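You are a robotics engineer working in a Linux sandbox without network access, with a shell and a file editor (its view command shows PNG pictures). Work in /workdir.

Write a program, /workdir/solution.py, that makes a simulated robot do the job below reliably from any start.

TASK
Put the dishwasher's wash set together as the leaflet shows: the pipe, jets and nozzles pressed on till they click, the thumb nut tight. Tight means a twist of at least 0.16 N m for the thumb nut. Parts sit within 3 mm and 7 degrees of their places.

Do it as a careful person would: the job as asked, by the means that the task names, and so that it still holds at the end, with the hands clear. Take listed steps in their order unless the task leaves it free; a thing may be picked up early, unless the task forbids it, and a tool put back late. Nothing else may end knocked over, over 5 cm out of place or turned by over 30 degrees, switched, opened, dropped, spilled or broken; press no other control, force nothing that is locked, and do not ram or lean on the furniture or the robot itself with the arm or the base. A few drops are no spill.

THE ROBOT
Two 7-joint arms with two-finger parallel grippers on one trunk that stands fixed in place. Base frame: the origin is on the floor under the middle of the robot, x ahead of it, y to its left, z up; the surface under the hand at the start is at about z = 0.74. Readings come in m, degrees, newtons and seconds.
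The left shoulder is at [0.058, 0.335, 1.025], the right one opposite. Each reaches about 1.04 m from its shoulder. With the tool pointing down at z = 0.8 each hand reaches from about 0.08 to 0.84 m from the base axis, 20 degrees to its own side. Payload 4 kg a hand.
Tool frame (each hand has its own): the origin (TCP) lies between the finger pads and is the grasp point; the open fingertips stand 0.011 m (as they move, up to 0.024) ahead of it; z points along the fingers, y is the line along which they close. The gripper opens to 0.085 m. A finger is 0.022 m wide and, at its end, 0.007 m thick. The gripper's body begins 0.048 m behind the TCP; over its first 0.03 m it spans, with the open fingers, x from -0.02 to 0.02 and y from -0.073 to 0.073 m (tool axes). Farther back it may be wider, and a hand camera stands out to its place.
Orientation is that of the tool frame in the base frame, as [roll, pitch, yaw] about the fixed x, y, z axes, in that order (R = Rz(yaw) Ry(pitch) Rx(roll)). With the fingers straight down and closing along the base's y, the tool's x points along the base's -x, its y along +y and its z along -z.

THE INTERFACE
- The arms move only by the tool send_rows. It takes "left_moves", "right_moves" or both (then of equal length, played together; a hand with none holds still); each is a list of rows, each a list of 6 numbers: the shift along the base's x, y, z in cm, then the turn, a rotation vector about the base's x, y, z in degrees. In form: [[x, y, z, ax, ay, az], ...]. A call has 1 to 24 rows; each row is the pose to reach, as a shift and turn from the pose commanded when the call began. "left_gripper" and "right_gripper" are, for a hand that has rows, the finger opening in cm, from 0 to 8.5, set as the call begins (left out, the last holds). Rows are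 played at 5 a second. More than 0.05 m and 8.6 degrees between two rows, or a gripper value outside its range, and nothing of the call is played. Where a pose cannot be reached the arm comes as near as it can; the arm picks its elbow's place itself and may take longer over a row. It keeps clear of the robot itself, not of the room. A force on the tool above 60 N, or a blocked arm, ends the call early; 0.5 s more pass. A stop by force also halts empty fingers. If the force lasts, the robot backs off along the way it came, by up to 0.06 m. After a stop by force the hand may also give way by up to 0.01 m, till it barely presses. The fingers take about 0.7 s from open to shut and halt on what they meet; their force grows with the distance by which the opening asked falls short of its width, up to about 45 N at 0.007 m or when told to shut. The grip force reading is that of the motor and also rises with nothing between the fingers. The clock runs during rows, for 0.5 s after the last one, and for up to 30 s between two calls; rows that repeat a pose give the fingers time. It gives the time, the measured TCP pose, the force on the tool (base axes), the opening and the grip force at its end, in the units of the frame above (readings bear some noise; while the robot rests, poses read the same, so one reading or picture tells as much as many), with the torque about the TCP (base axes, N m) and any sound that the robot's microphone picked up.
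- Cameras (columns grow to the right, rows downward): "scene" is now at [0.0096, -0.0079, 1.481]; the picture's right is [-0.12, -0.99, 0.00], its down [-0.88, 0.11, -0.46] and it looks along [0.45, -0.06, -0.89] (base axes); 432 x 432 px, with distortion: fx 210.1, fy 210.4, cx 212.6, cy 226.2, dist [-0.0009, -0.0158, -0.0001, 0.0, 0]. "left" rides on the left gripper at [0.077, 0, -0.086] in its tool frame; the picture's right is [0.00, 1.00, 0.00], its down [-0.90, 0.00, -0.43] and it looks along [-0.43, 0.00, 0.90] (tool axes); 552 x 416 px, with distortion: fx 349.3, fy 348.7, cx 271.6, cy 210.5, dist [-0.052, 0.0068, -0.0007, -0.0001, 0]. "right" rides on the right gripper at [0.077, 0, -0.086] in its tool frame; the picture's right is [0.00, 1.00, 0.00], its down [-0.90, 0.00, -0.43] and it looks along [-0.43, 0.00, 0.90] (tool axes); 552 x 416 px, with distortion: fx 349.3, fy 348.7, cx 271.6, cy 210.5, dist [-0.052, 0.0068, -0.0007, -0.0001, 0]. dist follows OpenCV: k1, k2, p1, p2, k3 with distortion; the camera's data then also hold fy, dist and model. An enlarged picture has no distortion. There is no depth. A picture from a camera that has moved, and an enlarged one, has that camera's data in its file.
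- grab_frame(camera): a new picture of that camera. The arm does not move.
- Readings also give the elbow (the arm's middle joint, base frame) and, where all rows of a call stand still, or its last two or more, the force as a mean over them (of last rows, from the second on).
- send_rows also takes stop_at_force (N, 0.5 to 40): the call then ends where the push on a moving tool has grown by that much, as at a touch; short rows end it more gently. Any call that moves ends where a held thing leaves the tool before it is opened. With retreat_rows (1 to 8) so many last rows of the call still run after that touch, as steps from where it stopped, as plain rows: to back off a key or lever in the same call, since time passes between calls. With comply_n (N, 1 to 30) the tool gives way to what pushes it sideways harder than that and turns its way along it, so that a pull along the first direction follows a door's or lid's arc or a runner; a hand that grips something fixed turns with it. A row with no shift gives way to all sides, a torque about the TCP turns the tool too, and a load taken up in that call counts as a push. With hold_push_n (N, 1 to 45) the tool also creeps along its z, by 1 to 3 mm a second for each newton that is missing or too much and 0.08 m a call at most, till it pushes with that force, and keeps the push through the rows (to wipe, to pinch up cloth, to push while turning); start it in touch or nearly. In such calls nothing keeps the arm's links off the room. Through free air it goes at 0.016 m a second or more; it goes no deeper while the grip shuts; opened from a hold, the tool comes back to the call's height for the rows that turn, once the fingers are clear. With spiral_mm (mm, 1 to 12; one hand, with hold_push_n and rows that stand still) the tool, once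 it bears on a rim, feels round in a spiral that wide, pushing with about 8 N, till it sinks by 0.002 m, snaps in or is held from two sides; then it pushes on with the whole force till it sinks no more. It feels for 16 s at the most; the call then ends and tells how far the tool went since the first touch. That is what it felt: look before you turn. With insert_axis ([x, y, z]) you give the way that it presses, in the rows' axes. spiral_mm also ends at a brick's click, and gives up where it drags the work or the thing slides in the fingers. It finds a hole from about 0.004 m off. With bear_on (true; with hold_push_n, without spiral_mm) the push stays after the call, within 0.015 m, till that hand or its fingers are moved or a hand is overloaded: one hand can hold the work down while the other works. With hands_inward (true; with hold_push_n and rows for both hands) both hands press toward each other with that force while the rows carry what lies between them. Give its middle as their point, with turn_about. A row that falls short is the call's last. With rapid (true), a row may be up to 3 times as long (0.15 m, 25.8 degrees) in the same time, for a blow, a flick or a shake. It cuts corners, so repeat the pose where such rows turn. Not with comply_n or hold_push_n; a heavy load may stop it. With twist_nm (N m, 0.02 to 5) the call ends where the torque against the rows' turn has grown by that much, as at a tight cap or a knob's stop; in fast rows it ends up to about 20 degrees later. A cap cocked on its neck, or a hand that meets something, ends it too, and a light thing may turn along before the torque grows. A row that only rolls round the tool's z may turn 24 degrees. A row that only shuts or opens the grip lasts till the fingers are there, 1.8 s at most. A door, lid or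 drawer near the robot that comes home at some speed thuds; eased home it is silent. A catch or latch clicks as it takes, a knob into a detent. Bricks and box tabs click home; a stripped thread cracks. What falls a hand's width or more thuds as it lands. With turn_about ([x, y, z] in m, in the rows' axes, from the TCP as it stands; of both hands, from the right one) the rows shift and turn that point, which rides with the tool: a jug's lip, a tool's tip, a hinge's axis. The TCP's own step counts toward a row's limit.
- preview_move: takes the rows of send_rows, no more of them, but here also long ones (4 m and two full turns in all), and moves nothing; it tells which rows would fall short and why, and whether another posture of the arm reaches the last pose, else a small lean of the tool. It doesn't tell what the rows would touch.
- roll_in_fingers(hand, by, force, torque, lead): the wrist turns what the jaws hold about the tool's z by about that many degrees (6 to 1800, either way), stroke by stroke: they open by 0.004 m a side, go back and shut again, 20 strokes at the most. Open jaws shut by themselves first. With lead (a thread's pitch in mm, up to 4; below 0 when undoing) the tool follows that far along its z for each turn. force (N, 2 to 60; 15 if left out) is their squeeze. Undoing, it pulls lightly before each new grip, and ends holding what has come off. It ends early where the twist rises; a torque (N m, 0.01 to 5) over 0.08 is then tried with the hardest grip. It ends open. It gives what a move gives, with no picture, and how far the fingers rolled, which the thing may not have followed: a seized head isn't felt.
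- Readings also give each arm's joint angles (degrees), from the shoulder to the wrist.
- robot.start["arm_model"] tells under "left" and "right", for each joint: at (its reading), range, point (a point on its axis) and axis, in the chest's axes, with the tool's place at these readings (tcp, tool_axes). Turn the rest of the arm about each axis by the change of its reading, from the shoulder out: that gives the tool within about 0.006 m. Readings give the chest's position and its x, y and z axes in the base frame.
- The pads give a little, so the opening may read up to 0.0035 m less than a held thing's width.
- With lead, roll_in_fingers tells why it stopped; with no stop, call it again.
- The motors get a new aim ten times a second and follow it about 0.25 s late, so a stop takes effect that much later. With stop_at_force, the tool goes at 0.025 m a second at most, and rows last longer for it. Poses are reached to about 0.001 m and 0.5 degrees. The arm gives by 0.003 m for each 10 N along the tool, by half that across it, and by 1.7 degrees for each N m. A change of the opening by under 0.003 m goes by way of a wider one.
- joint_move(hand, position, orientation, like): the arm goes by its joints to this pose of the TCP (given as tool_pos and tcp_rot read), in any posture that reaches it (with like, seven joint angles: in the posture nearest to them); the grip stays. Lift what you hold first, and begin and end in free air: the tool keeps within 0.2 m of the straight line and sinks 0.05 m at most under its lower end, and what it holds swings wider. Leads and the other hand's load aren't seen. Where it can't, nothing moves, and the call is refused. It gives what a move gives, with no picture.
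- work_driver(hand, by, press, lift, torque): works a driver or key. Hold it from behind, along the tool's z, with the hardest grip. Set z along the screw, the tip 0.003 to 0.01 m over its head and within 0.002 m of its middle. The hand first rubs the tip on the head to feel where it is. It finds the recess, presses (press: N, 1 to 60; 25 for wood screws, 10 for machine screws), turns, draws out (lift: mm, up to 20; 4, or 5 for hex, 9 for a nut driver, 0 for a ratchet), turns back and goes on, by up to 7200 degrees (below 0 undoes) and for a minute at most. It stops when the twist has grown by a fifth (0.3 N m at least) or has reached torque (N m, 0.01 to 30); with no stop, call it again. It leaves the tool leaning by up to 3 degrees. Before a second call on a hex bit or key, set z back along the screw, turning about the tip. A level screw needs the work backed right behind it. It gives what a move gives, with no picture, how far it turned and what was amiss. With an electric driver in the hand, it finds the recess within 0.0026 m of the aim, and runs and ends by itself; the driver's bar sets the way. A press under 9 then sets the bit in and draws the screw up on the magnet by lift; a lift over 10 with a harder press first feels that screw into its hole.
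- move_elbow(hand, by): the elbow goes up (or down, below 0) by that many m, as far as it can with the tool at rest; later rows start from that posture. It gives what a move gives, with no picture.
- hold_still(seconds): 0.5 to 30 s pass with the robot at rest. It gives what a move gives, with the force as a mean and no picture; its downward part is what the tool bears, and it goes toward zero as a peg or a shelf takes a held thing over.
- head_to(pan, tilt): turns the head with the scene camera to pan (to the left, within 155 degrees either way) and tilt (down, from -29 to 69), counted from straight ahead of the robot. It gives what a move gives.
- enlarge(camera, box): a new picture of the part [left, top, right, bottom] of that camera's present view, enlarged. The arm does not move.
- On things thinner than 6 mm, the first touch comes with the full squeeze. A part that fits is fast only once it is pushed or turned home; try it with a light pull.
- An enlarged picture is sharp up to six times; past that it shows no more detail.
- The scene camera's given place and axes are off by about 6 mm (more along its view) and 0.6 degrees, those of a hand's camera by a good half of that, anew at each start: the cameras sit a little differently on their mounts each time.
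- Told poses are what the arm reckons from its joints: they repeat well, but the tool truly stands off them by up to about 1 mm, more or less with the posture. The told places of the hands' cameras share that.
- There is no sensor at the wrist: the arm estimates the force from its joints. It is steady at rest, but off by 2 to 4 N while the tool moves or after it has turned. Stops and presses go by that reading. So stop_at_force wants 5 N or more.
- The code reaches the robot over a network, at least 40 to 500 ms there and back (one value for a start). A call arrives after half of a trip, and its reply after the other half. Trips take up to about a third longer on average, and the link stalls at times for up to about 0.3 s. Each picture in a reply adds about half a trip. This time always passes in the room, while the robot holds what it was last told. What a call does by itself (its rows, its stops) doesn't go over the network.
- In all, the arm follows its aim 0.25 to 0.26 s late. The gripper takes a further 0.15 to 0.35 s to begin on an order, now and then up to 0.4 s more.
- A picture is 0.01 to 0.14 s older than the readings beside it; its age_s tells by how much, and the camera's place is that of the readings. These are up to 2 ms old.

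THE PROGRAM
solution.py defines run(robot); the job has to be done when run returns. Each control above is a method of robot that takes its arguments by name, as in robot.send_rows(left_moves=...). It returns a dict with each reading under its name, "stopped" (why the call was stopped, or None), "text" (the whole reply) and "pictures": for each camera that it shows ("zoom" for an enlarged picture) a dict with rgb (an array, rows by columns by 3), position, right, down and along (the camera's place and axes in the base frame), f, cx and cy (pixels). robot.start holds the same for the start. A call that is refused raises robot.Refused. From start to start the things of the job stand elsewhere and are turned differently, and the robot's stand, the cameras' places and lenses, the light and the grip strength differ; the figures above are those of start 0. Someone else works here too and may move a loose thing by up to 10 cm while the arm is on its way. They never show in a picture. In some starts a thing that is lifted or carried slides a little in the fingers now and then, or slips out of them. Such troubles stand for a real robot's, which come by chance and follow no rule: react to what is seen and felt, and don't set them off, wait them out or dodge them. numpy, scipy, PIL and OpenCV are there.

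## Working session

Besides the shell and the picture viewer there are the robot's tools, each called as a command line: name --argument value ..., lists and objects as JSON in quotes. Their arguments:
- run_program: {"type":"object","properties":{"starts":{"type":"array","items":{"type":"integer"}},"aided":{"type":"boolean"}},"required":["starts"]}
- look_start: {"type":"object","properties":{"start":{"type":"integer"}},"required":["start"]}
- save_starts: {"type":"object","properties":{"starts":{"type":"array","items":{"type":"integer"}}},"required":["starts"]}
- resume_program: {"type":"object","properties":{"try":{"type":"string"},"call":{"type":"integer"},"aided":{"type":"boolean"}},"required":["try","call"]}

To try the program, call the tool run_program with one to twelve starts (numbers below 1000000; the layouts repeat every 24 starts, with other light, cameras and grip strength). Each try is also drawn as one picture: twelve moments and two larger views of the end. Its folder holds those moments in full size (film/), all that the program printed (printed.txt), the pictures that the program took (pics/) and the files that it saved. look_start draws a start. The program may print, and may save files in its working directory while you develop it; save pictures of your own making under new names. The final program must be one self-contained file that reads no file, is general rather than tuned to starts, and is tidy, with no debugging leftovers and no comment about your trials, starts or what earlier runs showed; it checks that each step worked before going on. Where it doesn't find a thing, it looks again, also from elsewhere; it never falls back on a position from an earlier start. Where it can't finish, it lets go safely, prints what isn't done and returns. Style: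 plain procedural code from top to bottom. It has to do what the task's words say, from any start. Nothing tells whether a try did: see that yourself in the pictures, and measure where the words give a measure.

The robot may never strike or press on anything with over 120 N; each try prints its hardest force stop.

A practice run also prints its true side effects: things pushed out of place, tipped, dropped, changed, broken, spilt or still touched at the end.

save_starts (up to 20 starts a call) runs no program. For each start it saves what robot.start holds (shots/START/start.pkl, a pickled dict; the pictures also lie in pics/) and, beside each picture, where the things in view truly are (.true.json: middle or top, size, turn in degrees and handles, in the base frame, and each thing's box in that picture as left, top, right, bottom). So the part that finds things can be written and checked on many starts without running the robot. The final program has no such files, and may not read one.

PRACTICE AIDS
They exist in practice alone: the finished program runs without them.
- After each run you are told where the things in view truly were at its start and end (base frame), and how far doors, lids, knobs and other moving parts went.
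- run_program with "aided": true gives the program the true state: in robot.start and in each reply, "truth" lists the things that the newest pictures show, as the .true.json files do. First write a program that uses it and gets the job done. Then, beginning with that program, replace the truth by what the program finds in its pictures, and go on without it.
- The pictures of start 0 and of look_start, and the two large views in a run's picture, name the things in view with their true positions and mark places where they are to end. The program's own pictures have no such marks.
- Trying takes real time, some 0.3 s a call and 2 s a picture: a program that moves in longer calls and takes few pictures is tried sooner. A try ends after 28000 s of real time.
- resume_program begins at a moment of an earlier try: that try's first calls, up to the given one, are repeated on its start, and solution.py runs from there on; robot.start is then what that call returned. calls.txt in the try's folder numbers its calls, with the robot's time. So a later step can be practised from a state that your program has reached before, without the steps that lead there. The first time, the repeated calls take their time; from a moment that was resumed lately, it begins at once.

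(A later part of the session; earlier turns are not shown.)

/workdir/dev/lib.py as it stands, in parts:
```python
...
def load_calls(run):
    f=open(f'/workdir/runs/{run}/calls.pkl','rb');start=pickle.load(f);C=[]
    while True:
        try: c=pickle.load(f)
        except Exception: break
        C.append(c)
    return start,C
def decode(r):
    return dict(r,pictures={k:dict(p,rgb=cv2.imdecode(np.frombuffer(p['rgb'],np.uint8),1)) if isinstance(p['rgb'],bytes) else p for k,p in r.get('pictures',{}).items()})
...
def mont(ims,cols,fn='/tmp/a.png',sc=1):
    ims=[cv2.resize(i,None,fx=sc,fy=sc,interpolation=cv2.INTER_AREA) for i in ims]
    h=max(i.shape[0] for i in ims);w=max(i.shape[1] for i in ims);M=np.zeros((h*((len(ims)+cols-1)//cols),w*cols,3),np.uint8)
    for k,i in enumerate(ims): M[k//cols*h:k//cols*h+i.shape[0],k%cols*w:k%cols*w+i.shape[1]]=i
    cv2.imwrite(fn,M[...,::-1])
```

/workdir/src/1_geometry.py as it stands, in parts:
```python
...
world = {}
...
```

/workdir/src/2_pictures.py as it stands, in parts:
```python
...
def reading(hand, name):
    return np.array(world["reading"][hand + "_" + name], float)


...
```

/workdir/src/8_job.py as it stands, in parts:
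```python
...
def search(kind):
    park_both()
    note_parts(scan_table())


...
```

```bash
cd /workdir; ls runs/018_start24/film runs/018_start24/pics | head -30; sed -n "/===== ('pipe'/,\$p" runs/018_start24/log.txt | cut -c1-250; sed -n "/===== ('jet', 3/,\$p" runs/018_start27/log.txt | cut -c1-220 | head -30
```

```text
runs/018_start24/film:
00_0s.png
01_11s.png
02_29s.png
03_52s.png
04_80s.png
05_104s.png
06_124s.png
07_150s.png
08_172s.png
09_192s.png
10_218s.png
11_241s.png

runs/018_start24/pics:
000_left.json
000_left.png
000_right.json
000_right.png
000_scene.json
000_scene.png
001_scene.json
001_scene.png
006_scene.json
006_scene.png
007_zoom.json
007_zoom.png
008_zoom.json
008_zoom.png
009_zoom.json
56 126 ===== ('pipe', 0)
56 126 plan right  0.569 0.034 [567.6 -559.6 798.2 y0 t0] [439.1 -111.0 848.7 y45 t0] 0
56 126 route right 14 cost 14.3 room 30 strain 0 to [567.6 -559.6 868.2 y0 t0]
58 132 seen right wash arm 0.21 (548 -555); rinse arm 0.27 (540 -567); nozzle 0.89 (548 -462); spacer 0.71 (541 -559); pipe 0.69 (570 -558); ring 0.46 (541 -567)
59 132 measured pipe <567.8 -558.4 740.9 y0.0 t0.0> 0.906
60 138    >  {'stop_at_force': 12} [567.7 -558.9 798.1 y-0 t-0] F (-0.5 -1.5 -1.6) T (0.26 -0.23 0.03) gap 46.1
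61 140 gripped (-0.0286 -0.481 0.304) 32.3 (-0.9 -1.9 -0.8)
62 142 route right 13 cost 13.3 room 16.9 strain 0 to [439.1 -111.0 884.0 y45 t-0]
63 144    >  {} [574.9 -383.8 920.4 y15 t0] F (0 -1.2 1.5) T (0.33 -0.15 -0.1) gap 0 heard: thud stopped in row 8 (right hand): the held thing left the tool; the commanded pose is now the measured one
63 144 DROPPED pipe [574.9 -383.8 920.4 y15 t0]
64 146    > hold_still {'seconds': 1} [574.0 -389.3 919.6 y15 t-0] F (-0.3 -2.3 1.1) T (0.39 -0.06 0.04) gap 0
65 146 route right 6 cost 6.33 room 30 strain 0.107 to [384.6 -508.8 1030.0 y-23 t0]
75 150 seen scene wash arm 1.00 (479 128); rinse arm 1.00 (327 -196); jet 0.93 (366 290); jet 0.93 (417 223); ring 0.91 (678 340); jet 0.91 (576 315); pipe 0.89 (564 -559); nozzle 0.89 (547 -461); nozzle 0.89 (713 -289); nut 0.89 (452 -471); nozzle 0
75 150 plan right  0.747 0.034 [564.3 -559.4 798.2 y-15 t0] [439.1 -111.0 848.7 y45 t0] 0
75 150 route right 6 cost 6.33 room 30 strain 0.0832 to [564.3 -559.4 868.2 y-15 t0]
77 162 seen right wash arm 0.22 (547 -548); rinse arm 0.27 (535 -556); nut 0.93 (452 -471); nozzle 0.88 (549 -462); nozzle 0.86 (406 -448); spacer 0.71 (539 -551); pipe 0.69 (561 -557); nozzle 0.49 (446 -475); spacer 0.46 (575 -560)
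78 162 measured pipe <565.2 -558.2 740.9 y0.0 t0.0> 0.927
79 168    >  {'stop_at_force': 12} [565.1 -558.4 798.2 y-15 t-0] F (-0.8 -0.3 0.3) T (-0.02 -0.11 0) gap 46.4
80 170 gripped (-0.0984 -0.227 0.804) 33.9 (-1.6 -0.3 2.5)
81 172 route right 14 cost 14.3 room 17.5 strain 0 to [439.1 -111.0 884.5 y45 t-0]
82 177    >  {} [438.8 -111.0 884.1 y45 t-0] F (-0.9 0.8 -0.7) T (-0.2 -0.17 -0.03) gap 0 stopped in row 17 (right hand): the held thing left the tool; the commanded pose is now the measured one
82 177 DROPPED pipe [438.8 -111.0 884.1 y45 t-0]
83 179    > hold_still {'seconds': 1} [438.9 -111.0 884.1 y44 t-0] F (-0.9 1.1 -0.8) T (-0.23 -0.22 -0.05) gap 0
84 179 route right 11 cost 11.3 room 16.7 strain 0.107 to [384.8 -508.5 1030.0 y-38 t0]
94 184 seen scene wash arm 1.00 (479 125); rinse arm 1.00 (327 -195); jet 0.94 (417 223); jet 0.93 (366 290); jet 0.93 (575 315); ring 0.92 (678 342); nut 0.90 (452 -471); nozzle 0.90 (405 -447); nozzle 0.88 (713 -289); nozzle 0.88 (547 -461); spacer
103 184 seen scene wash arm 1.00 (479 125); rinse arm 1.00 (327 -195); ring 0.94 (678 341); jet 0.93 (417 223); jet 0.93 (366 290); jet 0.92 (576 315); nut 0.89 (452 -471); nozzle 0.89 (404 -447); nozzle 0.89 (547 -461); nozzle 0.88 (713 -289); space
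112 184 seen scene wash arm 1.00 (480 126); rinse arm 0.99 (327 -198); ring 0.94 (678 341); jet 0.93 (417 223); jet 0.93 (366 290); jet 0.92 (575 315); nut 0.89 (452 -470); nozzle 0.89 (713 -289); nozzle 0.88 (547 -461); nozzle 0.88 (404 -447); space
121 184 seen scene wash arm 1.00 (479 127); rinse arm 1.00 (327 -196); jet 0.94 (417 223); jet 0.93 (366 290); jet 0.93 (575 315); ring 0.91 (678 342); nut 0.90 (452 -469); nozzle 0.89 (405 -447); nozzle 0.88 (712 -289); nozzle 0.87 (547 -461); space
130 184 seen scene wash arm 1.00 (479 127); rinse arm 1.00 (327 -197); ring 0.94 (677 341); jet 0.94 (417 223); jet 0.93 (366 290); jet 0.92 (575 315); nut 0.90 (452 -470); nozzle 0.89 (405 -447); nozzle 0.88 (712 -289); nozzle 0.88 (547 -461); space
139 184 seen scene wash arm 1.00 (479 126); rinse arm 1.00 (326 -197); ring 0.94 (678 341); jet 0.93 (417 223); jet 0.93 (366 290); jet 0.91 (576 315); nozzle 0.90 (404 -447); nut 0.89 (451 -470); nozzle 0.89 (713 -289); nozzle 0.88 (547 -461); space
148 184 seen scene wash arm 1.00 (479 126); rinse arm 1.00 (327 -197); jet 0.93 (365 290); jet 0.93 (416 223); jet 0.92 (575 315); ring 0.91 (677 339); nut 0.89 (451 -469); nozzle 0.89 (404 -447); nozzle 0.87 (546 -461); nozzle 0.86 (712 -289); space
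148 184 ===== end
138 255 ===== ('jet', 3)
138 255 plan left  1.84 0.019 [504.2 446.6 771.7 y-75 t28] [695.3 -88.4 915.7 y-53 t28] 0
138 255 route left 10 cost 10.3 room 29 strain 0.485 to [504.2 446.6 841.7 y-75 t28]
140 259 seen left rinse arm 0.04 (507 443); jet 1.00 (505 443)
141 259 measured jet <505.3 442.8 742.5 y0.0 t0.0> 0.948
142 263    >  {'stop_at_force': 12} [503.9 447.2 771.3 y-75 t28] F (-1 0.6 0.2) T (-0.29 -0.2 0.22) gap 31.2
143 265 gripped (-0.204 -0.0826 -0.0389) 18.8 (-1.4 0.8 0.8)
144 266 route left 17 cost 17.3 room 21.5 strain 0.0823 to [683.9 -73.1 947.7 y-53 t28]
146 271 held jet (-2.09 0.385 -7.67) 1.26 0.683
146 271 stud 96 <0.0 1.4 0.0 y0.0 t0.0> 0.76
147 275    >  {'stop_at_force': 13} [698.9 -88.3 913.0 y-53 t30] F (0.2 0.8 1.9) T (0.1 -0.2 0.04) gap 18.8 stopped in row 4 (left hand): the force on the tool changed by as much as was asked; the commanded pose now li
147 275 pushed (1.73 1.6 -10.3) drop 0 None
148 276 route left 1 cost 1.33 room 17.6 strain 0 to [685.2 -73.9 955.3 y-53 t29]
150 277 held jet (-0.0516 0.217 0.131) 0.27 0.735
150 277 stud 96 <-0.4 -1.1 0.0 y0.0 t0.0> 0.76
151 281    >  {'stop_at_force': 14} [698.0 -88.1 912.2 y-53 t30] F (-1.3 1 7.9) T (0.19 -0.14 0.18) gap 18.8
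151 281 pushed (2.09 1.25 -11) drop 0 None
152 282 route left 1 cost 1.33 room 23.1 strain 0 to [683.7 -73.6 955.2 y-53 t30]
154 283 held jet (-0.0001 0.0804 0.179) 0.15 0.707
154 283 stud 96 <-0.8 3.3 0.0 y-0.0 t0.0> 0.448
154 283 route left 6 cost 6.33 room 22.7 strain 0.0672 to [663.1 38.0 1070.2 y-10 t20]
155 286    >  {} [674.7 17.5 1047.1 y-19 t22] F (-1 0.8 -0.7) T (-0.08 -0.24 -0.09) gap 0 heard: thud stopped in row 8 (left hand): the held thing left the tool; the commanded pose is now the measured one
155 286 route left 9 cost 9.33 room 30 strain 0.441 to [703.7 129.3 1050.3 y-85 t35]
157 289 swing wash arm 138 <-0.2 0.3 -0.2 y-0.6 t0.0> 0.862
157 289 DROPPED jet [704.0 129.0 1050.4 y-85 t36]
158 291    > hold_still {'seconds': 1} [407.6 -457.1 1028.6 y4 t0] F (0.4 -0.1 1.9) T (0.01 0.39 0.11) gap 85.2
159 291 route left 12 cost 12.3 room 30 strain 0.442 to [389.9 498.5 1030.0 y-52 t0]
167 295 seen scene rinse arm 0.99 (544 -185); nut 0.92 (378 -53); nozzle 0.89 (482 -79); nozzle 0.88 (362 -297); nozzle 0.87 (496 -389); nozzle 0.86 (625 -355); spacer 0.83 (642 547); nozzle 0.46 (382 -45)
174 295 seen scene rinse arm 0.99 (544 -184); nut 0.90 (379 -52); nozzle 0.89 (481 -78); nozzle 0.88 (361 -296); nozzle 0.86 (496 -389); nozzle 0.86 (624 -355); spacer 0.83 (642 546); nozzle 0.47 (378 -61)
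181 295 seen scene rinse arm 0.99 (544 -185); nut 0.92 (379 -53); nozzle 0.89 (481 -79); nozzle 0.88 (361 -297); nozzle 0.88 (496 -389); nozzle 0.87 (624 -355); spacer 0.83 (644 548); nozzle 0.47 (380 -45)
```

```bash
cd /workdir; cat > /tmp/m.py <<'E'
exec(open('/workdir/dev/lib.py').read())
def pic(run,n):
    f=sorted(glob.glob(f'/workdir/runs/{run}/pics/{n:03d}_*.png'))[0]; return cv2.imread(f)[...,::-1]
def ov(run,n):
    f=sorted(glob.glob(f'/workdir/runs/{run}/d{n:03d}_*'))[-1]; return cv2.imread(f)[...,::-1]
E
cp /tmp/m.py dev/m.py; python - <<'E'
exec(open('/workdir/dev/m.py').read())
mont([pic('018_start24',65),pic('018_start24',84),ov('018_start27',146),pic('018_start27',159),pic('018_start32',160),pic('018_start32',265)],3,sc=.85)
mont([ov('018_start24',75),ov('018_start27',167),ov('018_start32',273)],2,'/tmp/b.png',sc=.8)
E
grep -n "seen scene" runs/018_start32/log.txt | cut -c1-200
```

```text
28:28 46 seen scene wash arm 0.99 (391 470); rinse arm 0.99 (611 -60); pipe 0.92 (430 -77); jet 0.89 (676 376); nozzle 0.88 (398 -269); nut 0.87 (493 -178); jet 0.87 (586 623); nozzle 0.87 (482 -328);
100:98 157 seen scene wash arm 0.99 (401 416); rinse arm 0.99 (609 -60); nozzle 0.89 (398 -269); nozzle 0.88 (482 -327); jet 0.88 (586 624); jet 0.86 (675 375); nut 0.86 (492 -179); spacer 0.86 (535 4
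164:168 261 seen scene rinse arm 0.99 (609 -60); nozzle 0.89 (399 -269); nozzle 0.89 (482 -328); jet 0.88 (547 607); spacer 0.88 (535 461); nut 0.87 (493 -178); nozzle 0.84 (776 86); nozzle 0.83 (821 
267:273 444 seen scene nozzle 0.89 (482 -328); nozzle 0.88 (398 -270); nut 0.88 (493 -179); nozzle 0.49 (497 -172)
296:310 501 seen scene nut 0.86 (494 -178); nozzle 0.50 (493 -186)
297:317 501 seen scene nut 0.87 (493 -178); nozzle 0.50 (499 -173)
298:324 501 seen scene nut 0.87 (493 -179); nozzle 0.50 (493 -187)
299:331 501 seen scene nut 0.87 (493 -178); nozzle 0.50 (497 -172)
300:338 501 seen scene nut 0.88 (493 -179); nozzle 0.50 (499 -174)
301:345 501 seen scene nut 0.87 (493 -178); nozzle 0.50 (498 -173)
302:352 501 seen scene nut 0.86 (493 -180); nozzle 0.50 (499 -174)
303:359 501 seen scene nut 0.88 (493 -179); nozzle 0.50 (497 -173)Traceback (most recent call last):
  File "<stdin>", line 2, in <module>
  File "<string>", line 3, in pic
IndexError: list index out of range
```

View /tmp/a.png

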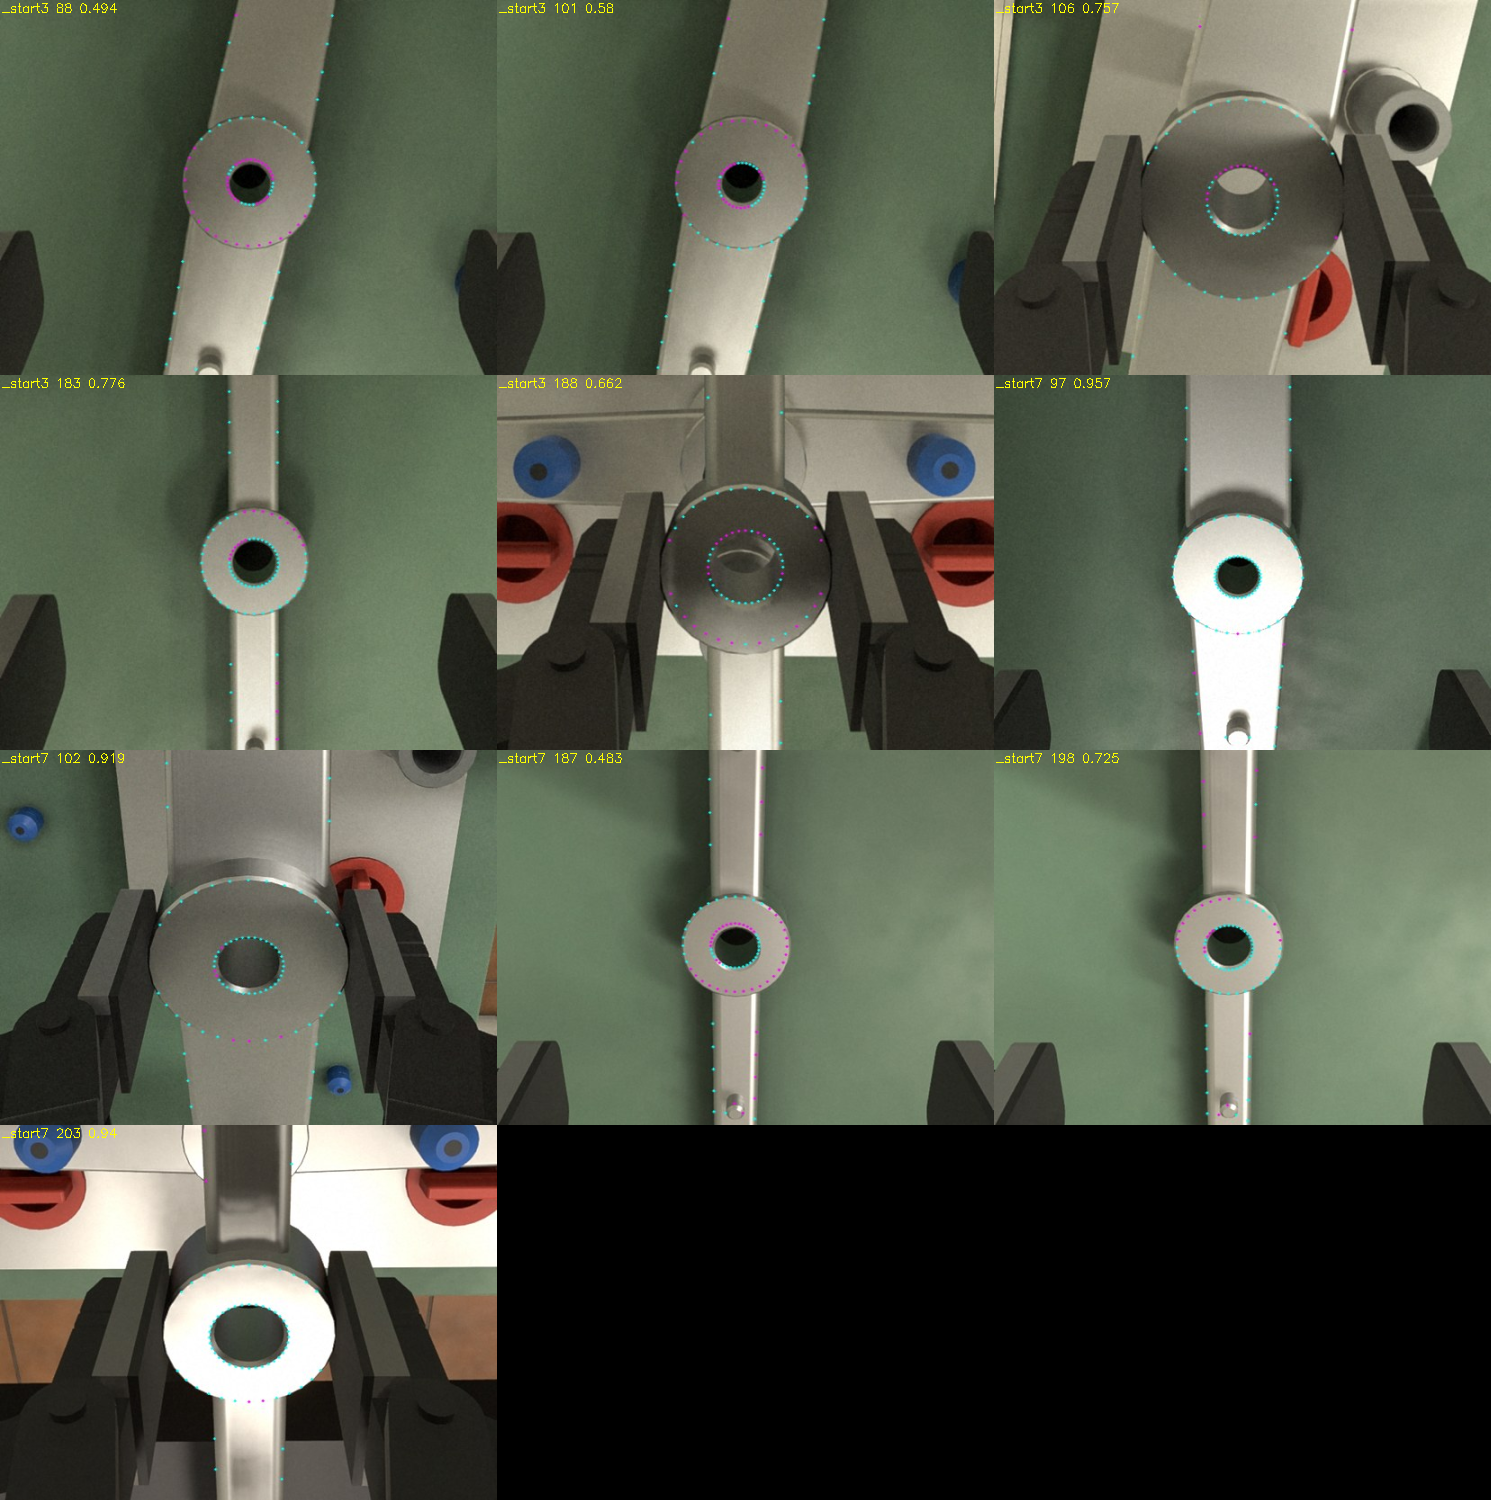

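View /tmp/b.png

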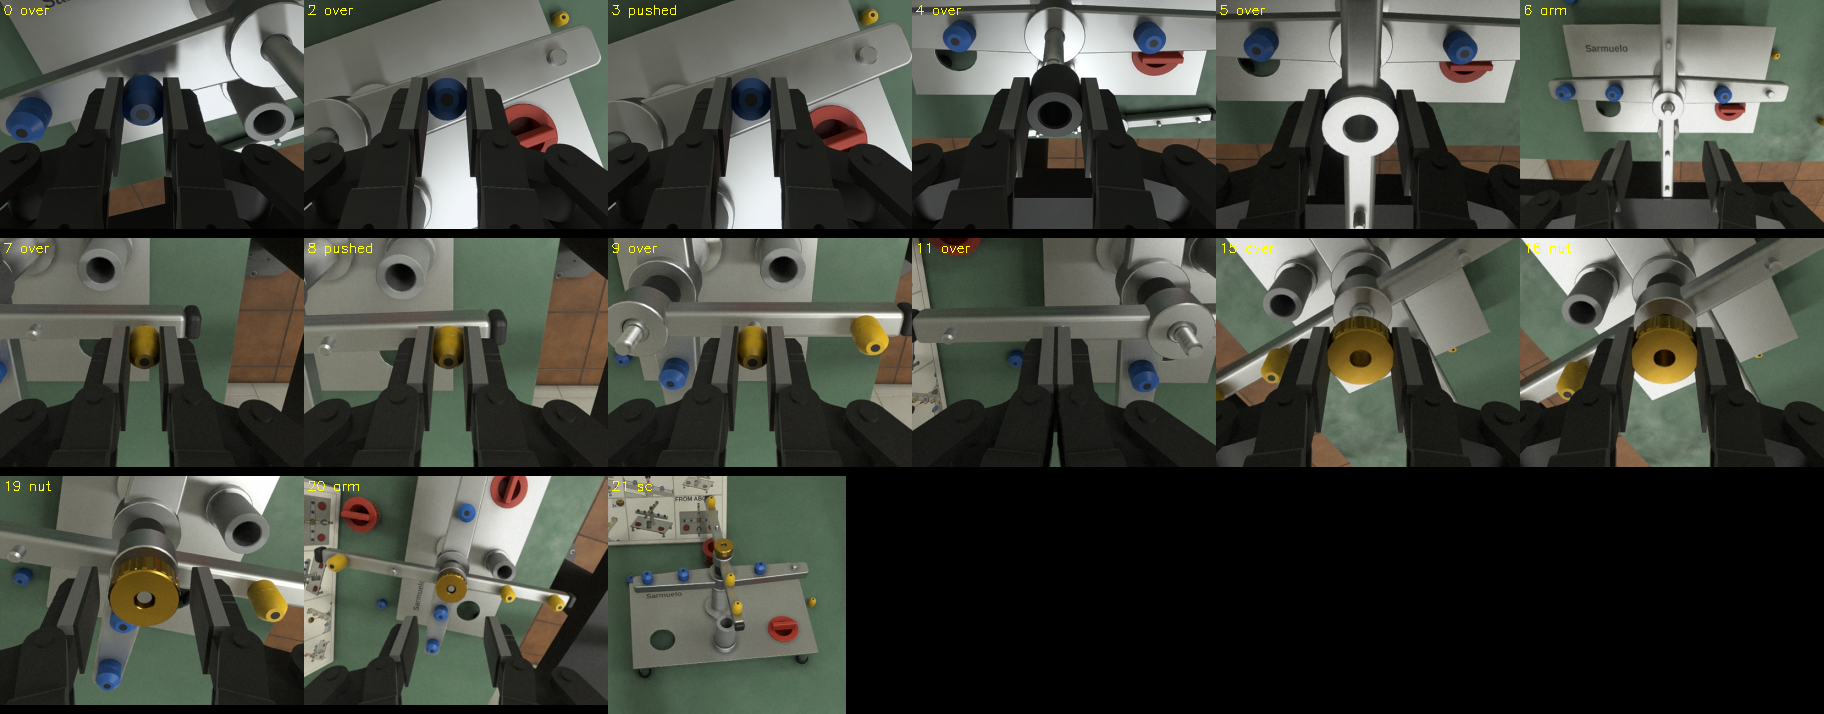

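```bash
cd /workdir; cat > dev/m.py <<'E'
exec(open('/workdir/dev/lib.py').read())
_C={}
def calls(run):
    if run not in _C: _C[run]=load_calls(run)
    return _C[run][1]
def pic(run,n):
    return list(decode(calls(run)[n-1][2])['pictures'].values())[0]['rgb']
def ov(run,n,k=-1):
    f=sorted(glob.glob(f'/workdir/runs/{run}/d{n:03d}_*'))[k]; return cv2.imread(f)[...,::-1]
def fit(im,w=552,h=416):
    s=min(w/im.shape[1],h/im.shape[0]); return cv2.resize(im,None,fx=s,fy=s,interpolation=cv2.INTER_AREA)
for _f in ('/tmp/a.png','/tmp/b.png'):
    if os.path.exists(_f): os.remove(_f)
E
python - <<'E'
exec(open('/workdir/dev/m.py').read())
def mid(im): 
    h,w=im.shape[:2]; return im[max(0,h//2-260):h//2+156,w//2-276:w//2+276]
mont([pic('018_start24',84),mid(ov('018_start24',94)),ov('018_start27',146,0),pic('018_start27',159),mid(ov('018_start27',167)),pic('018_start32',265),mid(ov('018_start32',273)),ov('018_start28',222),ov('018_start32',215)],3,sc=.8)
E
```

```text
(no output)
```

View /tmp/a.png

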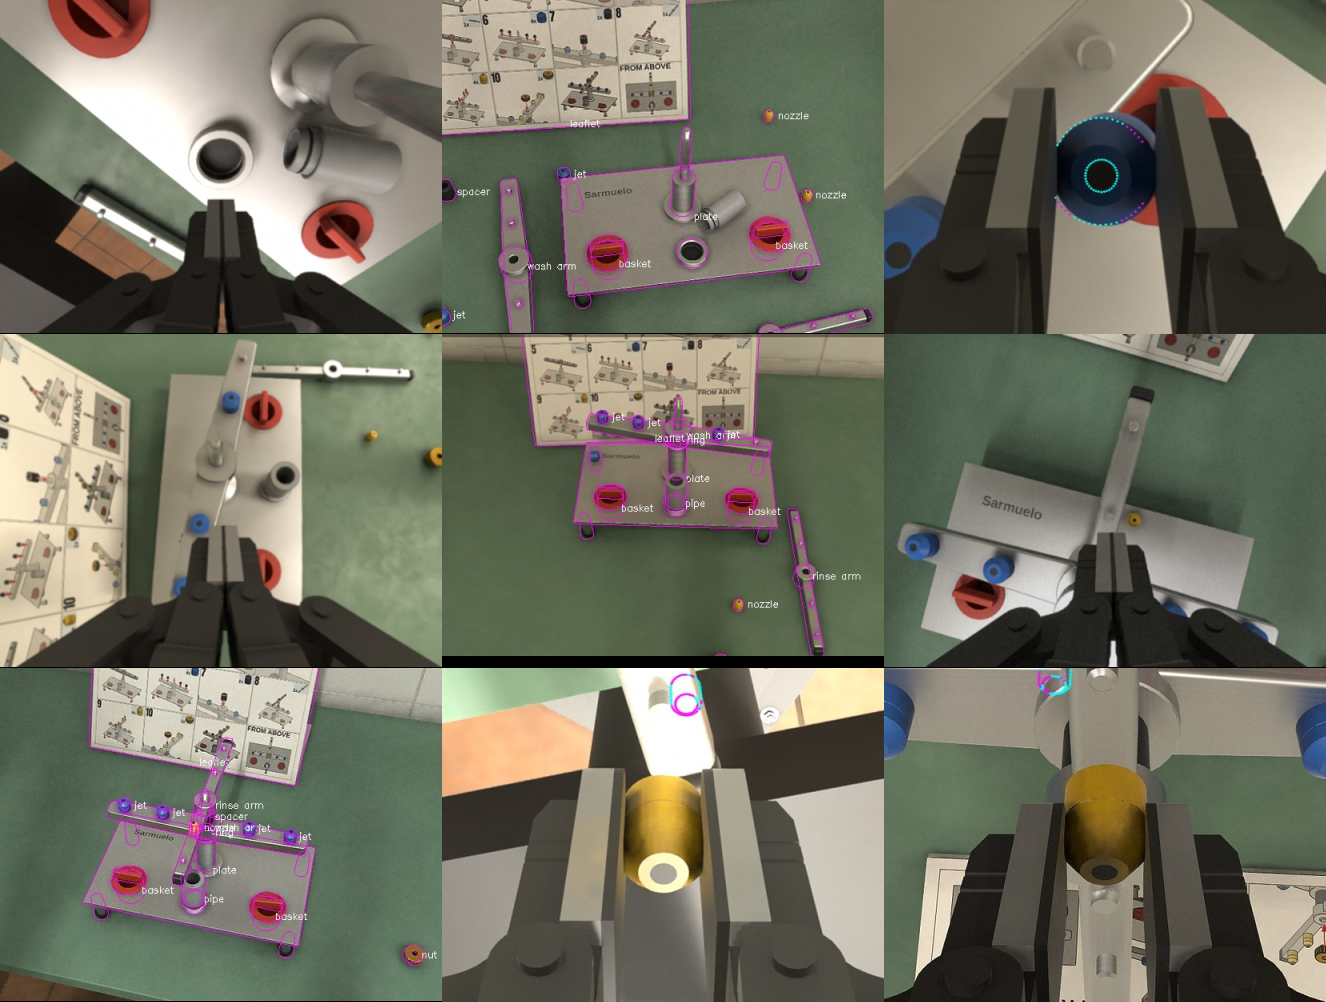

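```bash
cd /workdir; F='s/; the commanded.*//; s/([a-z]* hand): the torque grew by the amount asked/TQ/; s/([a-z]* hand): the force on the tool changed by as much as was asked/FORCE/'; sed -n '/===== tighten/,/NUT/p' runs/018_start29/log.txt | sed "$F" | cut -c1-170 | sed -n '1,4p;/^29[0-9]/p;/^30[0-9]/p;/^31[0-2]/p'; echo; sed -n "/===== ('wash/,\$p" runs/018_start33/log.txt | sed "$F"| cut -c1-170 | head -16; echo; sed -n "/ plan /,\$p" runs/018_start34/log.txt | sed "$F"| cut -c1-330 | head -12; echo; grep -B4 -A6 "left the tool" runs/018_start35/log.txt | sed "$F" | cut -c1-170
```

```text
264 498 ===== tighten
264 498 strokes right [434.6 -102.8 969.8 y165 t0] 180
264 498 route right 25 cost 25.3 room 30 strain 0 to [434.6 -102.8 1009.8 y165 t0]
267 510    >  {'stop_at_force': 12} [434.6 -102.4 969.7 y166 t0] F (-0.5 1.6 1.3) T (-0.18 -0.02 -0.15) gap 41.2
291 574    >  {'stop_at_force': 12} [430.2 -102.8 967.7 y165 t-0] F (0.6 0.4 0.7) T (0.02 0.21 -0.1) gap 41.2
292 575 gripped (-4.05 1.6 -0.405) 26.8 (1.4 2.5 -0.1)
293 581    >  {'twist_nm': 0.35} [438.6 -103.3 967.6 y-15 t1] F (14.5 -0.6 -0.5) T (-0.31 0.11 -0.22) gap 26.8
295 583 seated nut <0.3 0.1 -2.6 y0.0 t0.0> 0.924
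297 590    >  {'stop_at_force': 12} [426.1 -102.2 965.9 y166 t-1] F (0.3 -0.5 -0.6) T (-0.15 -0.02 -0.06) gap 41.2
298 592 gripped (-8.55 2.5 -0.893) 27.2 (1.6 2.6 -0.7)
299 597    >  {'twist_nm': 0.35} [434.8 -104.5 967.4 y-15 t-0] F (12.4 -2.7 1.4) T (0.27 -0.31 -0.23) gap 26.8
301 600 seated nut <-1.1 1.6 -2.4 y0.0 t0.0> 0.932
303 607    >  {'stop_at_force': 12} [421.7 -100.3 965.6 y166 t-1] F (-0.9 1.8 -0.2) T (-0.39 -0.06 0.01) gap 41.2
304 609 gripped (-13.1 2.3 -1.64) 26.8 (-1.1 -0.1 0)
305 614    >  {'twist_nm': 0.35} [430.5 -104.8 968.7 y-14 t0] F (13.9 -11.9 3.9) T (0.14 0.01 -0.2) gap 26.8
307 616 seated nut <0.0 0.0 -9.6 y0.0 t0.0> 0.4
309 623    >  {'stop_at_force': 12} [426.4 -98.5 962.3 y166 t-1] F (-0.1 1.5 -0.7) T (-0.12 0.23 -0.03) gap 41.2
310 625 gripped (-8.85 0.101 -4.81) 26.8 (-2.9 -6.2 2.6)
311 630    >  {'twist_nm': 0.35} [434.0 -105.1 962.2 y-14 t-0] F (12.9 -14.1 -2.4) T (0.08 -0.04 -0.58) gap 26.8

81 170 ===== ('wash arm', 0)
81 170 plan left  7.01 0.0261 [693.6 238.8 770.0 y0 t0] [586.0 124.0 898.1 y91 t0] 0
81 170 route left 25 cost 25.3 room 30 strain 0.882 to [693.6 238.8 840.0 y0 t0]
84 178 seen left wash arm 0.48 (607 239); rinse arm 0.35 (563 207)
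85 178 measured wash arm <600.0 239.8 740.0 y0.3 t0.0> 0.891
86 183    >  {'stop_at_force': 12} [694.9 241.1 769.8 y0 t0] F (-1.1 0.4 0.7) T (0 -0.12 -0.03) gap 38.9
87 185 gripped (-0.0836 0.628 0.185) 28.8 (-0.3 0.3 1.1)
89 188 plan left  6.81 0.0261 [695.0 240.4 770.0 y0 t0] [586.0 124.0 898.1 y91 t0] 0
89 188 route left 1 cost 1.33 room 30 strain 0 to [695.0 240.4 840.0 y0 t0]
91 191 seen left wash arm 0.49 (607 243); rinse arm 0.38 (567 211)
92 191 measured wash arm <600.0 240.4 740.0 y1.0 t0.0> 0.914
93 196    >  {'stop_at_force': 12} [694.8 242.3 769.5 y1 t0] F (0 0.8 -0.8) T (-0.11 -0.07 0.09) gap 37.9
94 197 gripped (0.0409 0.168 -0.0153) 28.8 (0.1 0.4 0.3)
96 200 plan left  6.8 0.0261 [695.0 242.0 770.0 y1 t0] [586.0 124.0 898.1 y91 t0] 0
96 200 route left 1 cost 1.33 room 30 strain 0 to [695.0 242.0 840.0 y1 t0]
98 203 seen left wash arm 0.49 (607 239); rinse arm 0.35 (567 211)

25 50 plan right  0.907 0.009 [639.8 -538.1 808.0 y40 t0] [442.3 -561.1 822.0 y49 t0] 0
25 50 route right 6 cost 6.33 room 30 strain 0 to [639.8 -538.1 878.0 y40 t0]
27 60 seen right wash arm 0.16 (502 -658); rinse arm 0.27 (496 -652); basket 0.93 (641 -539); pipe 0.46 (640 -530)
28 60 measured basket <642.2 -539.7 741.4 y38.4 t0.0> 0.91
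29 66    >  {'stop_at_force': 12} [642.0 -539.7 808.1 y38 t-0] F (1.1 -0.3 -0.9) T (0.04 0.13 0.06) gap 21.2
30 67 gripped (-0.447 -0.0313 -0.126) 0 (-0.1 -1.3 -1.1)
32 70 plan right  0.852 0.009 [642.2 -539.7 808.0 y38 t0] [442.3 -561.1 822.0 y49 t0] 0
32 70 route right 1 cost 1.33 room 30 strain 0 to [642.2 -539.7 878.0 y38 t0]
34 72 seen right wash arm 0.15 (493 -649); rinse arm 0.27 (496 -652)
34 72 route right 17 cost 17.3 room 30 strain 0.107 to [23.9 -703.4 1030.0 y-39 t0]
39 77 seen scene wash arm 0.99 (669 -315); rinse arm 0.73 (449 -700); jet 0.90 (656 -125); nozzle 0.89 (320 -434); jet 0.89 (686 -196); ring 0.89 (849 -281); jet 0.88 (821 -102); jet 0.85 (750 -310); nut 0.84 (314 -604); nozzle 0.83 (367 -653); spacer 0.72 (947 -266); nozzle 0.57 (473 -738); nozzle 0.54 (320 -602); basket 0.46 (
43 77 seen scene wash arm 0.99 (668 -315); rinse arm 0.72 (449 -700); jet 0.90 (655 -125); ring 0.90 (849 -280); nozzle 0.88 (320 -433); jet 0.88 (822 -102); jet 0.88 (685 -197); jet 0.85 (749 -308); nozzle 0.82 (368 -652); nut 0.81 (313 -605); spacer 0.71 (947 -266); nozzle 0.59 (472 -739); nozzle 0.54 (321 -604); basket 0.47 (

302 564    >  {'twist_nm': 0.35} [578.9 382.7 967.4 y-70 t-0] F (-3 16.9 3.4) T (-0.04 -0.35 0.04) gap 26.7
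304 566 seated nut <-0.1 0.2 -3.6 y0.0 t0.0> 0.932
306 573    >  {'stop_at_force': 12} [581.6 361.6 967.7 y107 t1] F (-0.5 -0.3 -0.9) T (-0.07 -0.12 0.06) gap 40.9
307 574 gripped (4.46 -15 0.561) 26.7 (11.9 3 -0.9)
308 576    >  {'twist_nm': 0.35} [580.3 352.6 969.2 y83 t1] F (3.1 -1.5 0.4) T (-0.06 0.55 -0.06) gap 0 stopped in row 5 (left hand): the held thing left the tool
310 577 seated nut <0.4 0.2 -2.6 y0.0 t0.0> 0.947
312 581    >  {'stop_at_force': 12} [583.3 377.7 968.8 y108 t0] F (0.6 -1.4 0) T (0.38 0.23 -0.12) gap 40.9
313 582 gripped (-0.839 -1.04 -0.457) 28.7 (-1.2 -2.1 0.6)
314 590    >  {'twist_nm': 0.35} [582.2 377.8 968.5 y-72 t0] F (-4 0.6 2.8) T (-0.19 -0.17 0.21) gap 28.7
316 592 seated nut <1.1 1.1 -3.7 y0.0 t0.0> 0.901
318 598    >  {'stop_at_force': 12} [583.4 378.7 967.6 y108 t0] F (0 0.2 0) T (0.03 0.03 0.02) gap 40.9
```

```bash
cd /workdir; python - <<'E'
exec(open('/workdir/dev/m.py').read())
C=calls('018_start29')
for n in list(range(267,299)):
    name,a,r=C[n-1]
    if name!='send_rows': continue
    world['reading']=r
    print(n,len(a['right_moves']),np.round(a['right_moves'][-1],2),a.get('right_gripper',''),'|',np.round(reading('right','tool_pos')*1000,1),reading('right','tcp_rot'),reading('right','wrist_force'),(r['stopped'] or '')[:20])
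E
```

```text
267 3 [ 0.    0.   -3.99  0.01  0.02 -0.04] 4.1000000000000005 | [ 434.6 -102.4  969.7] [180.    0.  165.6] [-0.5  1.6  1.3] 
268 1 [0. 0. 0. 0. 0. 0.] 0.0 | [ 434.7 -102.   969.5] [179.9   0.1 165.6] [0.4 3.3 1.3] 
269 24 [  -0.      0.     -0.13   -0.     -0.   -180.  ]  | [ 434.8 -102.1  968.9] [179.8  -0.3 -14.6] [ 1.1 -3.1  0.8] 
270 1 [0. 0. 0. 0. 0. 0.] 4.1000000000000005 | [ 434.3 -103.   968.2] [179.8  -0.3 -14.7] [ 1.1 -4.6 -2. ] 
272 24 [   0.01    0.01    0.     -0.02   -0.08 -179.97]  | [ 434.4 -102.2  968. ] [179.8   0.  165.8] [ 0.4 -0.4 -0.9] 
273 2 [-0.01 -0.    0.13 -0.02 -0.07  0.  ] 4.1000000000000005 | [ 434.4 -102.4  969.5] [179.8   0.  165.6] [-0.7 -0.1  1.2] 
274 1 [0. 0. 0. 0. 0. 0.] 0.0 | [ 434.4 -102.   969.3] [-179.9    0.1  165.5] [-0.3  2.1  1.7] 
275 24 [  -0.      0.     -0.13   -0.     -0.   -180.  ]  | [ 436.1 -102.6  968.5] [-179.8   -0.2  -14.8] [ 4.3 -2.2 -1.3] 
276 1 [0. 0. 0. 0. 0. 0.] 4.1000000000000005 | [ 434.7 -102.8  968.2] [-180.     0.1  -14.5] [ 1.6 -4.1 -1.8] 
278 24 [ -0.01  -0.     0.     0.     0.   179.98]  | [ 434.2 -102.2  967.8] [179.9   0.  165.8] [ 0.8 -0.5 -0.4] 
279 2 [ 0.    0.    0.07  0.01  0.02 -0.  ] 4.1000000000000005 | [ 434.2 -102.2  969. ] [179.9   0.  165.6] [ 0.2 -0.1 -0.8] 
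280 1 [0. 0. 0. 0. 0. 0.] 0.0 | [ 434.2 -102.   969.2] [179.8   0.  165.6] [-0.2  2.7  0.4] 
281 24 [  -0.      0.     -0.13   -0.     -0.   -180.  ]  | [ 436.1 -102.6  968.5] [-179.7   -0.1  -14.5] [ 4.7 -1.6  0.7] 
282 1 [0. 0. 0. 0. 0. 0.] 4.1000000000000005 | [ 436.1 -102.7  968.5] [-179.7   -0.1  -14.5] [ 1.1 -3.8 -0.1] 
284 24 [ -0.31  -0.02   0.    -0.03  -0.11 179.98]  | [ 431.9 -102.6  967.5] [-179.9    0.2  165.3] [ 0.1  0.3 -0.1] 
285 2 [ 0.15  0.01  0.   -0.01 -0.02  0.  ] 4.1000000000000005 | [ 432.8 -103.   967.1] [-179.9    0.2  165.3] [0.4 0.5 0.4] 
286 1 [0. 0. 0. 0. 0. 0.] 0.0 | [ 433.3 -101.5  967.4] [179.9   0.2 165.4] [1.8 2.1 0.4] 
287 24 [  -0.      0.     -0.13   -0.     -0.   -180.  ]  | [ 437.2 -102.9  966.9] [-179.8   -0.5  -14.4] [ 9.6 -1.4 -1.7] 
288 1 [0. 0. 0. 0. 0. 0.] 4.1000000000000005 | [ 437.2 -102.9  966.9] [-179.8   -0.5  -14.5] [ 1.4 -3.  -1.6] 
290 24 [ -0.53   0.02   0.    -0.02  -0.08 179.98]  | [ 428.1 -102.7  966.3] [179.8  -0.2 165.5] [-0.6 -0.4 -0.9] 
291 2 [ 0.26 -0.01  0.1  -0.03 -0.12 -0.  ] 4.1000000000000005 | [ 430.2 -102.8  967.7] [179.7   0.3 165.4] [0.6 0.4 0.7] 
292 1 [0. 0. 0. 0. 0. 0.] 0.0 | [ 430.5 -101.2  967.5] [179.5   0.3 165.5] [ 1.4  2.5 -0.1] 
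293 24 [  -0.      0.     -0.13   -0.     -0.   -180.  ]  | [ 438.6 -103.3  967.6] [-179.6   -1.   -14.8] [14.5 -0.6 -0.5] 
294 1 [0. 0. 0. 0. 0. 0.] 4.1000000000000005 | [ 438.4 -103.2  967.4] [-179.6   -1.1  -14.9] [ 1.  -2.7 -1.7] 
296 24 [  -0.77    0.08    0.      0.16    0.61 -179.67]  | [ 422.1 -101.8  965.9] [179.4   0.1 165.9] [-0.1  1.6  1.1] 
297 2 [ 0.39 -0.04 -0.01 -0.28 -1.06  0.  ] 4.1000000000000005 | [ 426.1 -102.2  965.9] [179.8   1.2 165.8] [ 0.3 -0.5 -0.6] 
298 1 [0. 0. 0. 0. 0. 0.] 0.0 | [ 426.  -100.3  966.4] [179.6   1.2 165.9] [ 1.6  2.6 -0.7] 
```

```bash
cd /workdir; cat > dev/pushes.py <<'E'
import sys,re
for run in sys.argv[1:]:
    step='';out=[]
    def flush():
        if sum('P(' in o for o in out)>1: print(run[-7:],step,'\n   '+' '.join(out).replace('| ','\n   ').rstrip('|'))
    for l in open(run+'/log.txt'):
        w=l.split()
        if w[2]=='=====': flush();step=' '.join(w[3:]);out=[]
        if w[2]=='held': out.append(w[0]+' H'+l[l.index('('):].strip())
        if w[2]=='stud': out.append('S'+' '.join(w[4:6])+'> '+w[-1])
        if w[2]=='>' and 'stop_at' in l: last=re.search(r'y\S+ t\S+\] F \(.*?\)',l).group(0)+(' stop' if 'stopped' in l else '')
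        if w[2]=='pushed': out.append(last+' P'+l[l.index('('):l.index(')')+1]+' '+w[-1]+' |')
    flush()
E
python dev/pushes.py runs/018_start{25,26,29,30,32,35} runs/017_start2
```

```text
start25 ('nozzle', 2) 
   216 H(0.232 -0.321 0.38) -0.357 1 S<-0.1 -1.2> 0.969 y-90 t-0] F (3 4.1 2.9) stop P(1.06 0.355 -0.919) None 
   220 H(0.181 0.218 0.205) -0.541 1 S<0.7 -6.0> 0.927 y-90 t-1] F (0.2 0.3 12.7) P(1.59 0.14 -11.4) snap 
start25 ('nozzle', 3) 
   233 H(0.316 -0.32 1.17) 0.0012 0.985 S<0.6 -0.4> 0.906 y-101 t-0] F (-0.5 1.1 5.8) stop P(1.93 -0.345 -2.73) None 
   237 H(-0.163 -0.008 -0.332) -0.537 0.985 S<-0.3 -10.1> 0.792 y-101 t-1] F (0.8 0.2 5.3) stop P(0.758 0.193 -0.862) None 
   241 H(-0.522 -0.149 -0.649) -0.509 1 S<-0.1 4.2> 0.906 y-101 t-1] F (0.9 -0.7 3.6) stop P(0.847 -0.267 -8.51) snap 
start26 ('jet', 0) 
   110 H(-0.89 0.185 -2.14) -2.13 0.903 S<-0.2 0.2> 0.979 y-57 t-2] F (-0.1 1.3 -0.2) stop P(0.629 0.921 -0.0811) None 
   114 H(0.249 0.007 0.802) 1.81 0.918 S<-0.3 0.6> 0.969 y-57 t-0] F (0.5 1.9 3.9) stop P(0.818 0.88 -2.52) snap 
start26 ('nozzle', 2) 
   233 H(0.605 -0.275 0.585) -0.169 1 S<0.4 -0.3> 0.99 y-13 t-0] F (-0.1 1.3 4) stop P(0.193 2.15 -0.972) None 
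   237 H(0.209 -0.0328 0.281) 0.108 1 S<0.6 5.8> 0.979 y-13 t0] F (-2.6 0.2 4.4) stop P(-0.376 1.4 -6.89) snap 
start26 ('nozzle', 3) 
   250 H(0.422 -0.297 0.504) -0.256 1 S<0.3 0.3> 1 y-17 t-0] F (-0.8 0.5 3.3) stop P(0.737 0.778 -1.85) None 
   254 H(0.125 -0.0056 0.164) 0.0216 1 S<0.2 -0.5> 1 y-17 t-0] F (-1.7 1.3 3.4) stop P(0.312 0.146 -0.289) None 
   258 H(0.0596 0.0113 0.134) 0.127 1 S<-0.4 -4.7> 1 y-17 t-0] F (-1.7 -0.8 5) stop P(0.489 -0.141 -7.25) snap 
start29 ('nozzle', 2) 
   221 H(-0.201 -0.386 0.0468) -0.158 1 S<-0.8 -0.8> 1 y7 t0] F (-0.7 0 3.5) stop P(1 0.172 -1.45) None 
   225 H(-1.3 -0.0929 -2.56) 2.41 1 S<0.0 -3.0> 1 y6 t2] F (0.7 1.5 5.1) P(-0.0699 0.399 -18.1) None 
   229 H(0.27 -0.0026 0.915) 1.79 1 S<-0.0 -0.6> 0.406 233 H(0.252 0.0014 0.518) 0.37 1 S<-0.2 0.6> 1 y7 t5] F (-1.9 0.3 13.5) P(1.12 0.373 -11.2) snap 
start30 ('nozzle', 3) 
   223 H(0.202 -0.0449 -0.367) -0.43 1 S<1.0 -0.1> 0.917 y0 t20] F (-2.5 -0.7 3.8) stop P(0.78 0.964 -0.793) None 
   227 H(-0.512 0.0048 -1.42) 0.377 1 S<0.5 -3.6> 0.875 y0 t21] F (-1.5 1.1 3.7) stop P(0.29 0.971 -9.09) snap 
start32 ('nozzle', 0) 
   215 H(0.756 0.241 -0.165) 0.327 1 S<-1.3 -9.8> 0.676 y-178 t-20] F (-0.1 -1.6 2.6) stop P(0.548 -0.503 -2.68) None 
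   219 H(0.448 0.16 0.802) 1.18 0.914 S<1.1 0.4> 0.584 223 H(-0.268 0.0351 -0.181) 0.302 0.956 S<-1.2 9.2> 0.571 227 H(-0.17 -0.0239 -0.0869) 0.221 0.942 S<-0.9 3.9> 0.545 231 H(-0.0411 -0.0076 -0.042) 0.0056 0.929 S<-1.3 0.0> 0.693 y-178 t-19] F (1.1 1.7 0) stop P(3 -0.369 0.872) None 
   235 H(-0.684 -0.119 4.88) -3.1 0.711 S<-1.5 4.7> 0.532 250 H(0.759 0.211 0.542) -0.314 1 S<-1.4 -0.3> 0.905 y-165 t-21] F (-0.2 -0.7 0.9) stop P(-0.642 -0.794 -3.44) snap 
start35 ('nozzle', 3) 
   220 H(0.551 -0.446 1.27) 0.0641 1 S<0.2 -1.3> 0.948 y-116 t-0] F (-2 0.6 3.9) stop P(1.26 -0.428 0.374) None 
   224 H(-0.459 -0.104 -0.68) -0.929 1 S<-0.9 7.6> 0.948 y-116 t-1] F (0.1 -0.5 3.5) stop P(1.59 -1.76 -6.52) snap 
_start2 ('nozzle', 3) 
   235 H(0.31 0.386 0.449) -0.215 1 S<0.5 1.1> 1 y-11 t-0] F (-1.7 2.3 3.6) stop P(0.887 0.411 0.0481) None 
   239 H(0.0942 0.0657 0.233) 0.159 1 S<-0.3 -4.2> 1 y-11 t0] F (-0.8 0.2 2.7) stop P(0.991 0.508 -6.62) snap 
```

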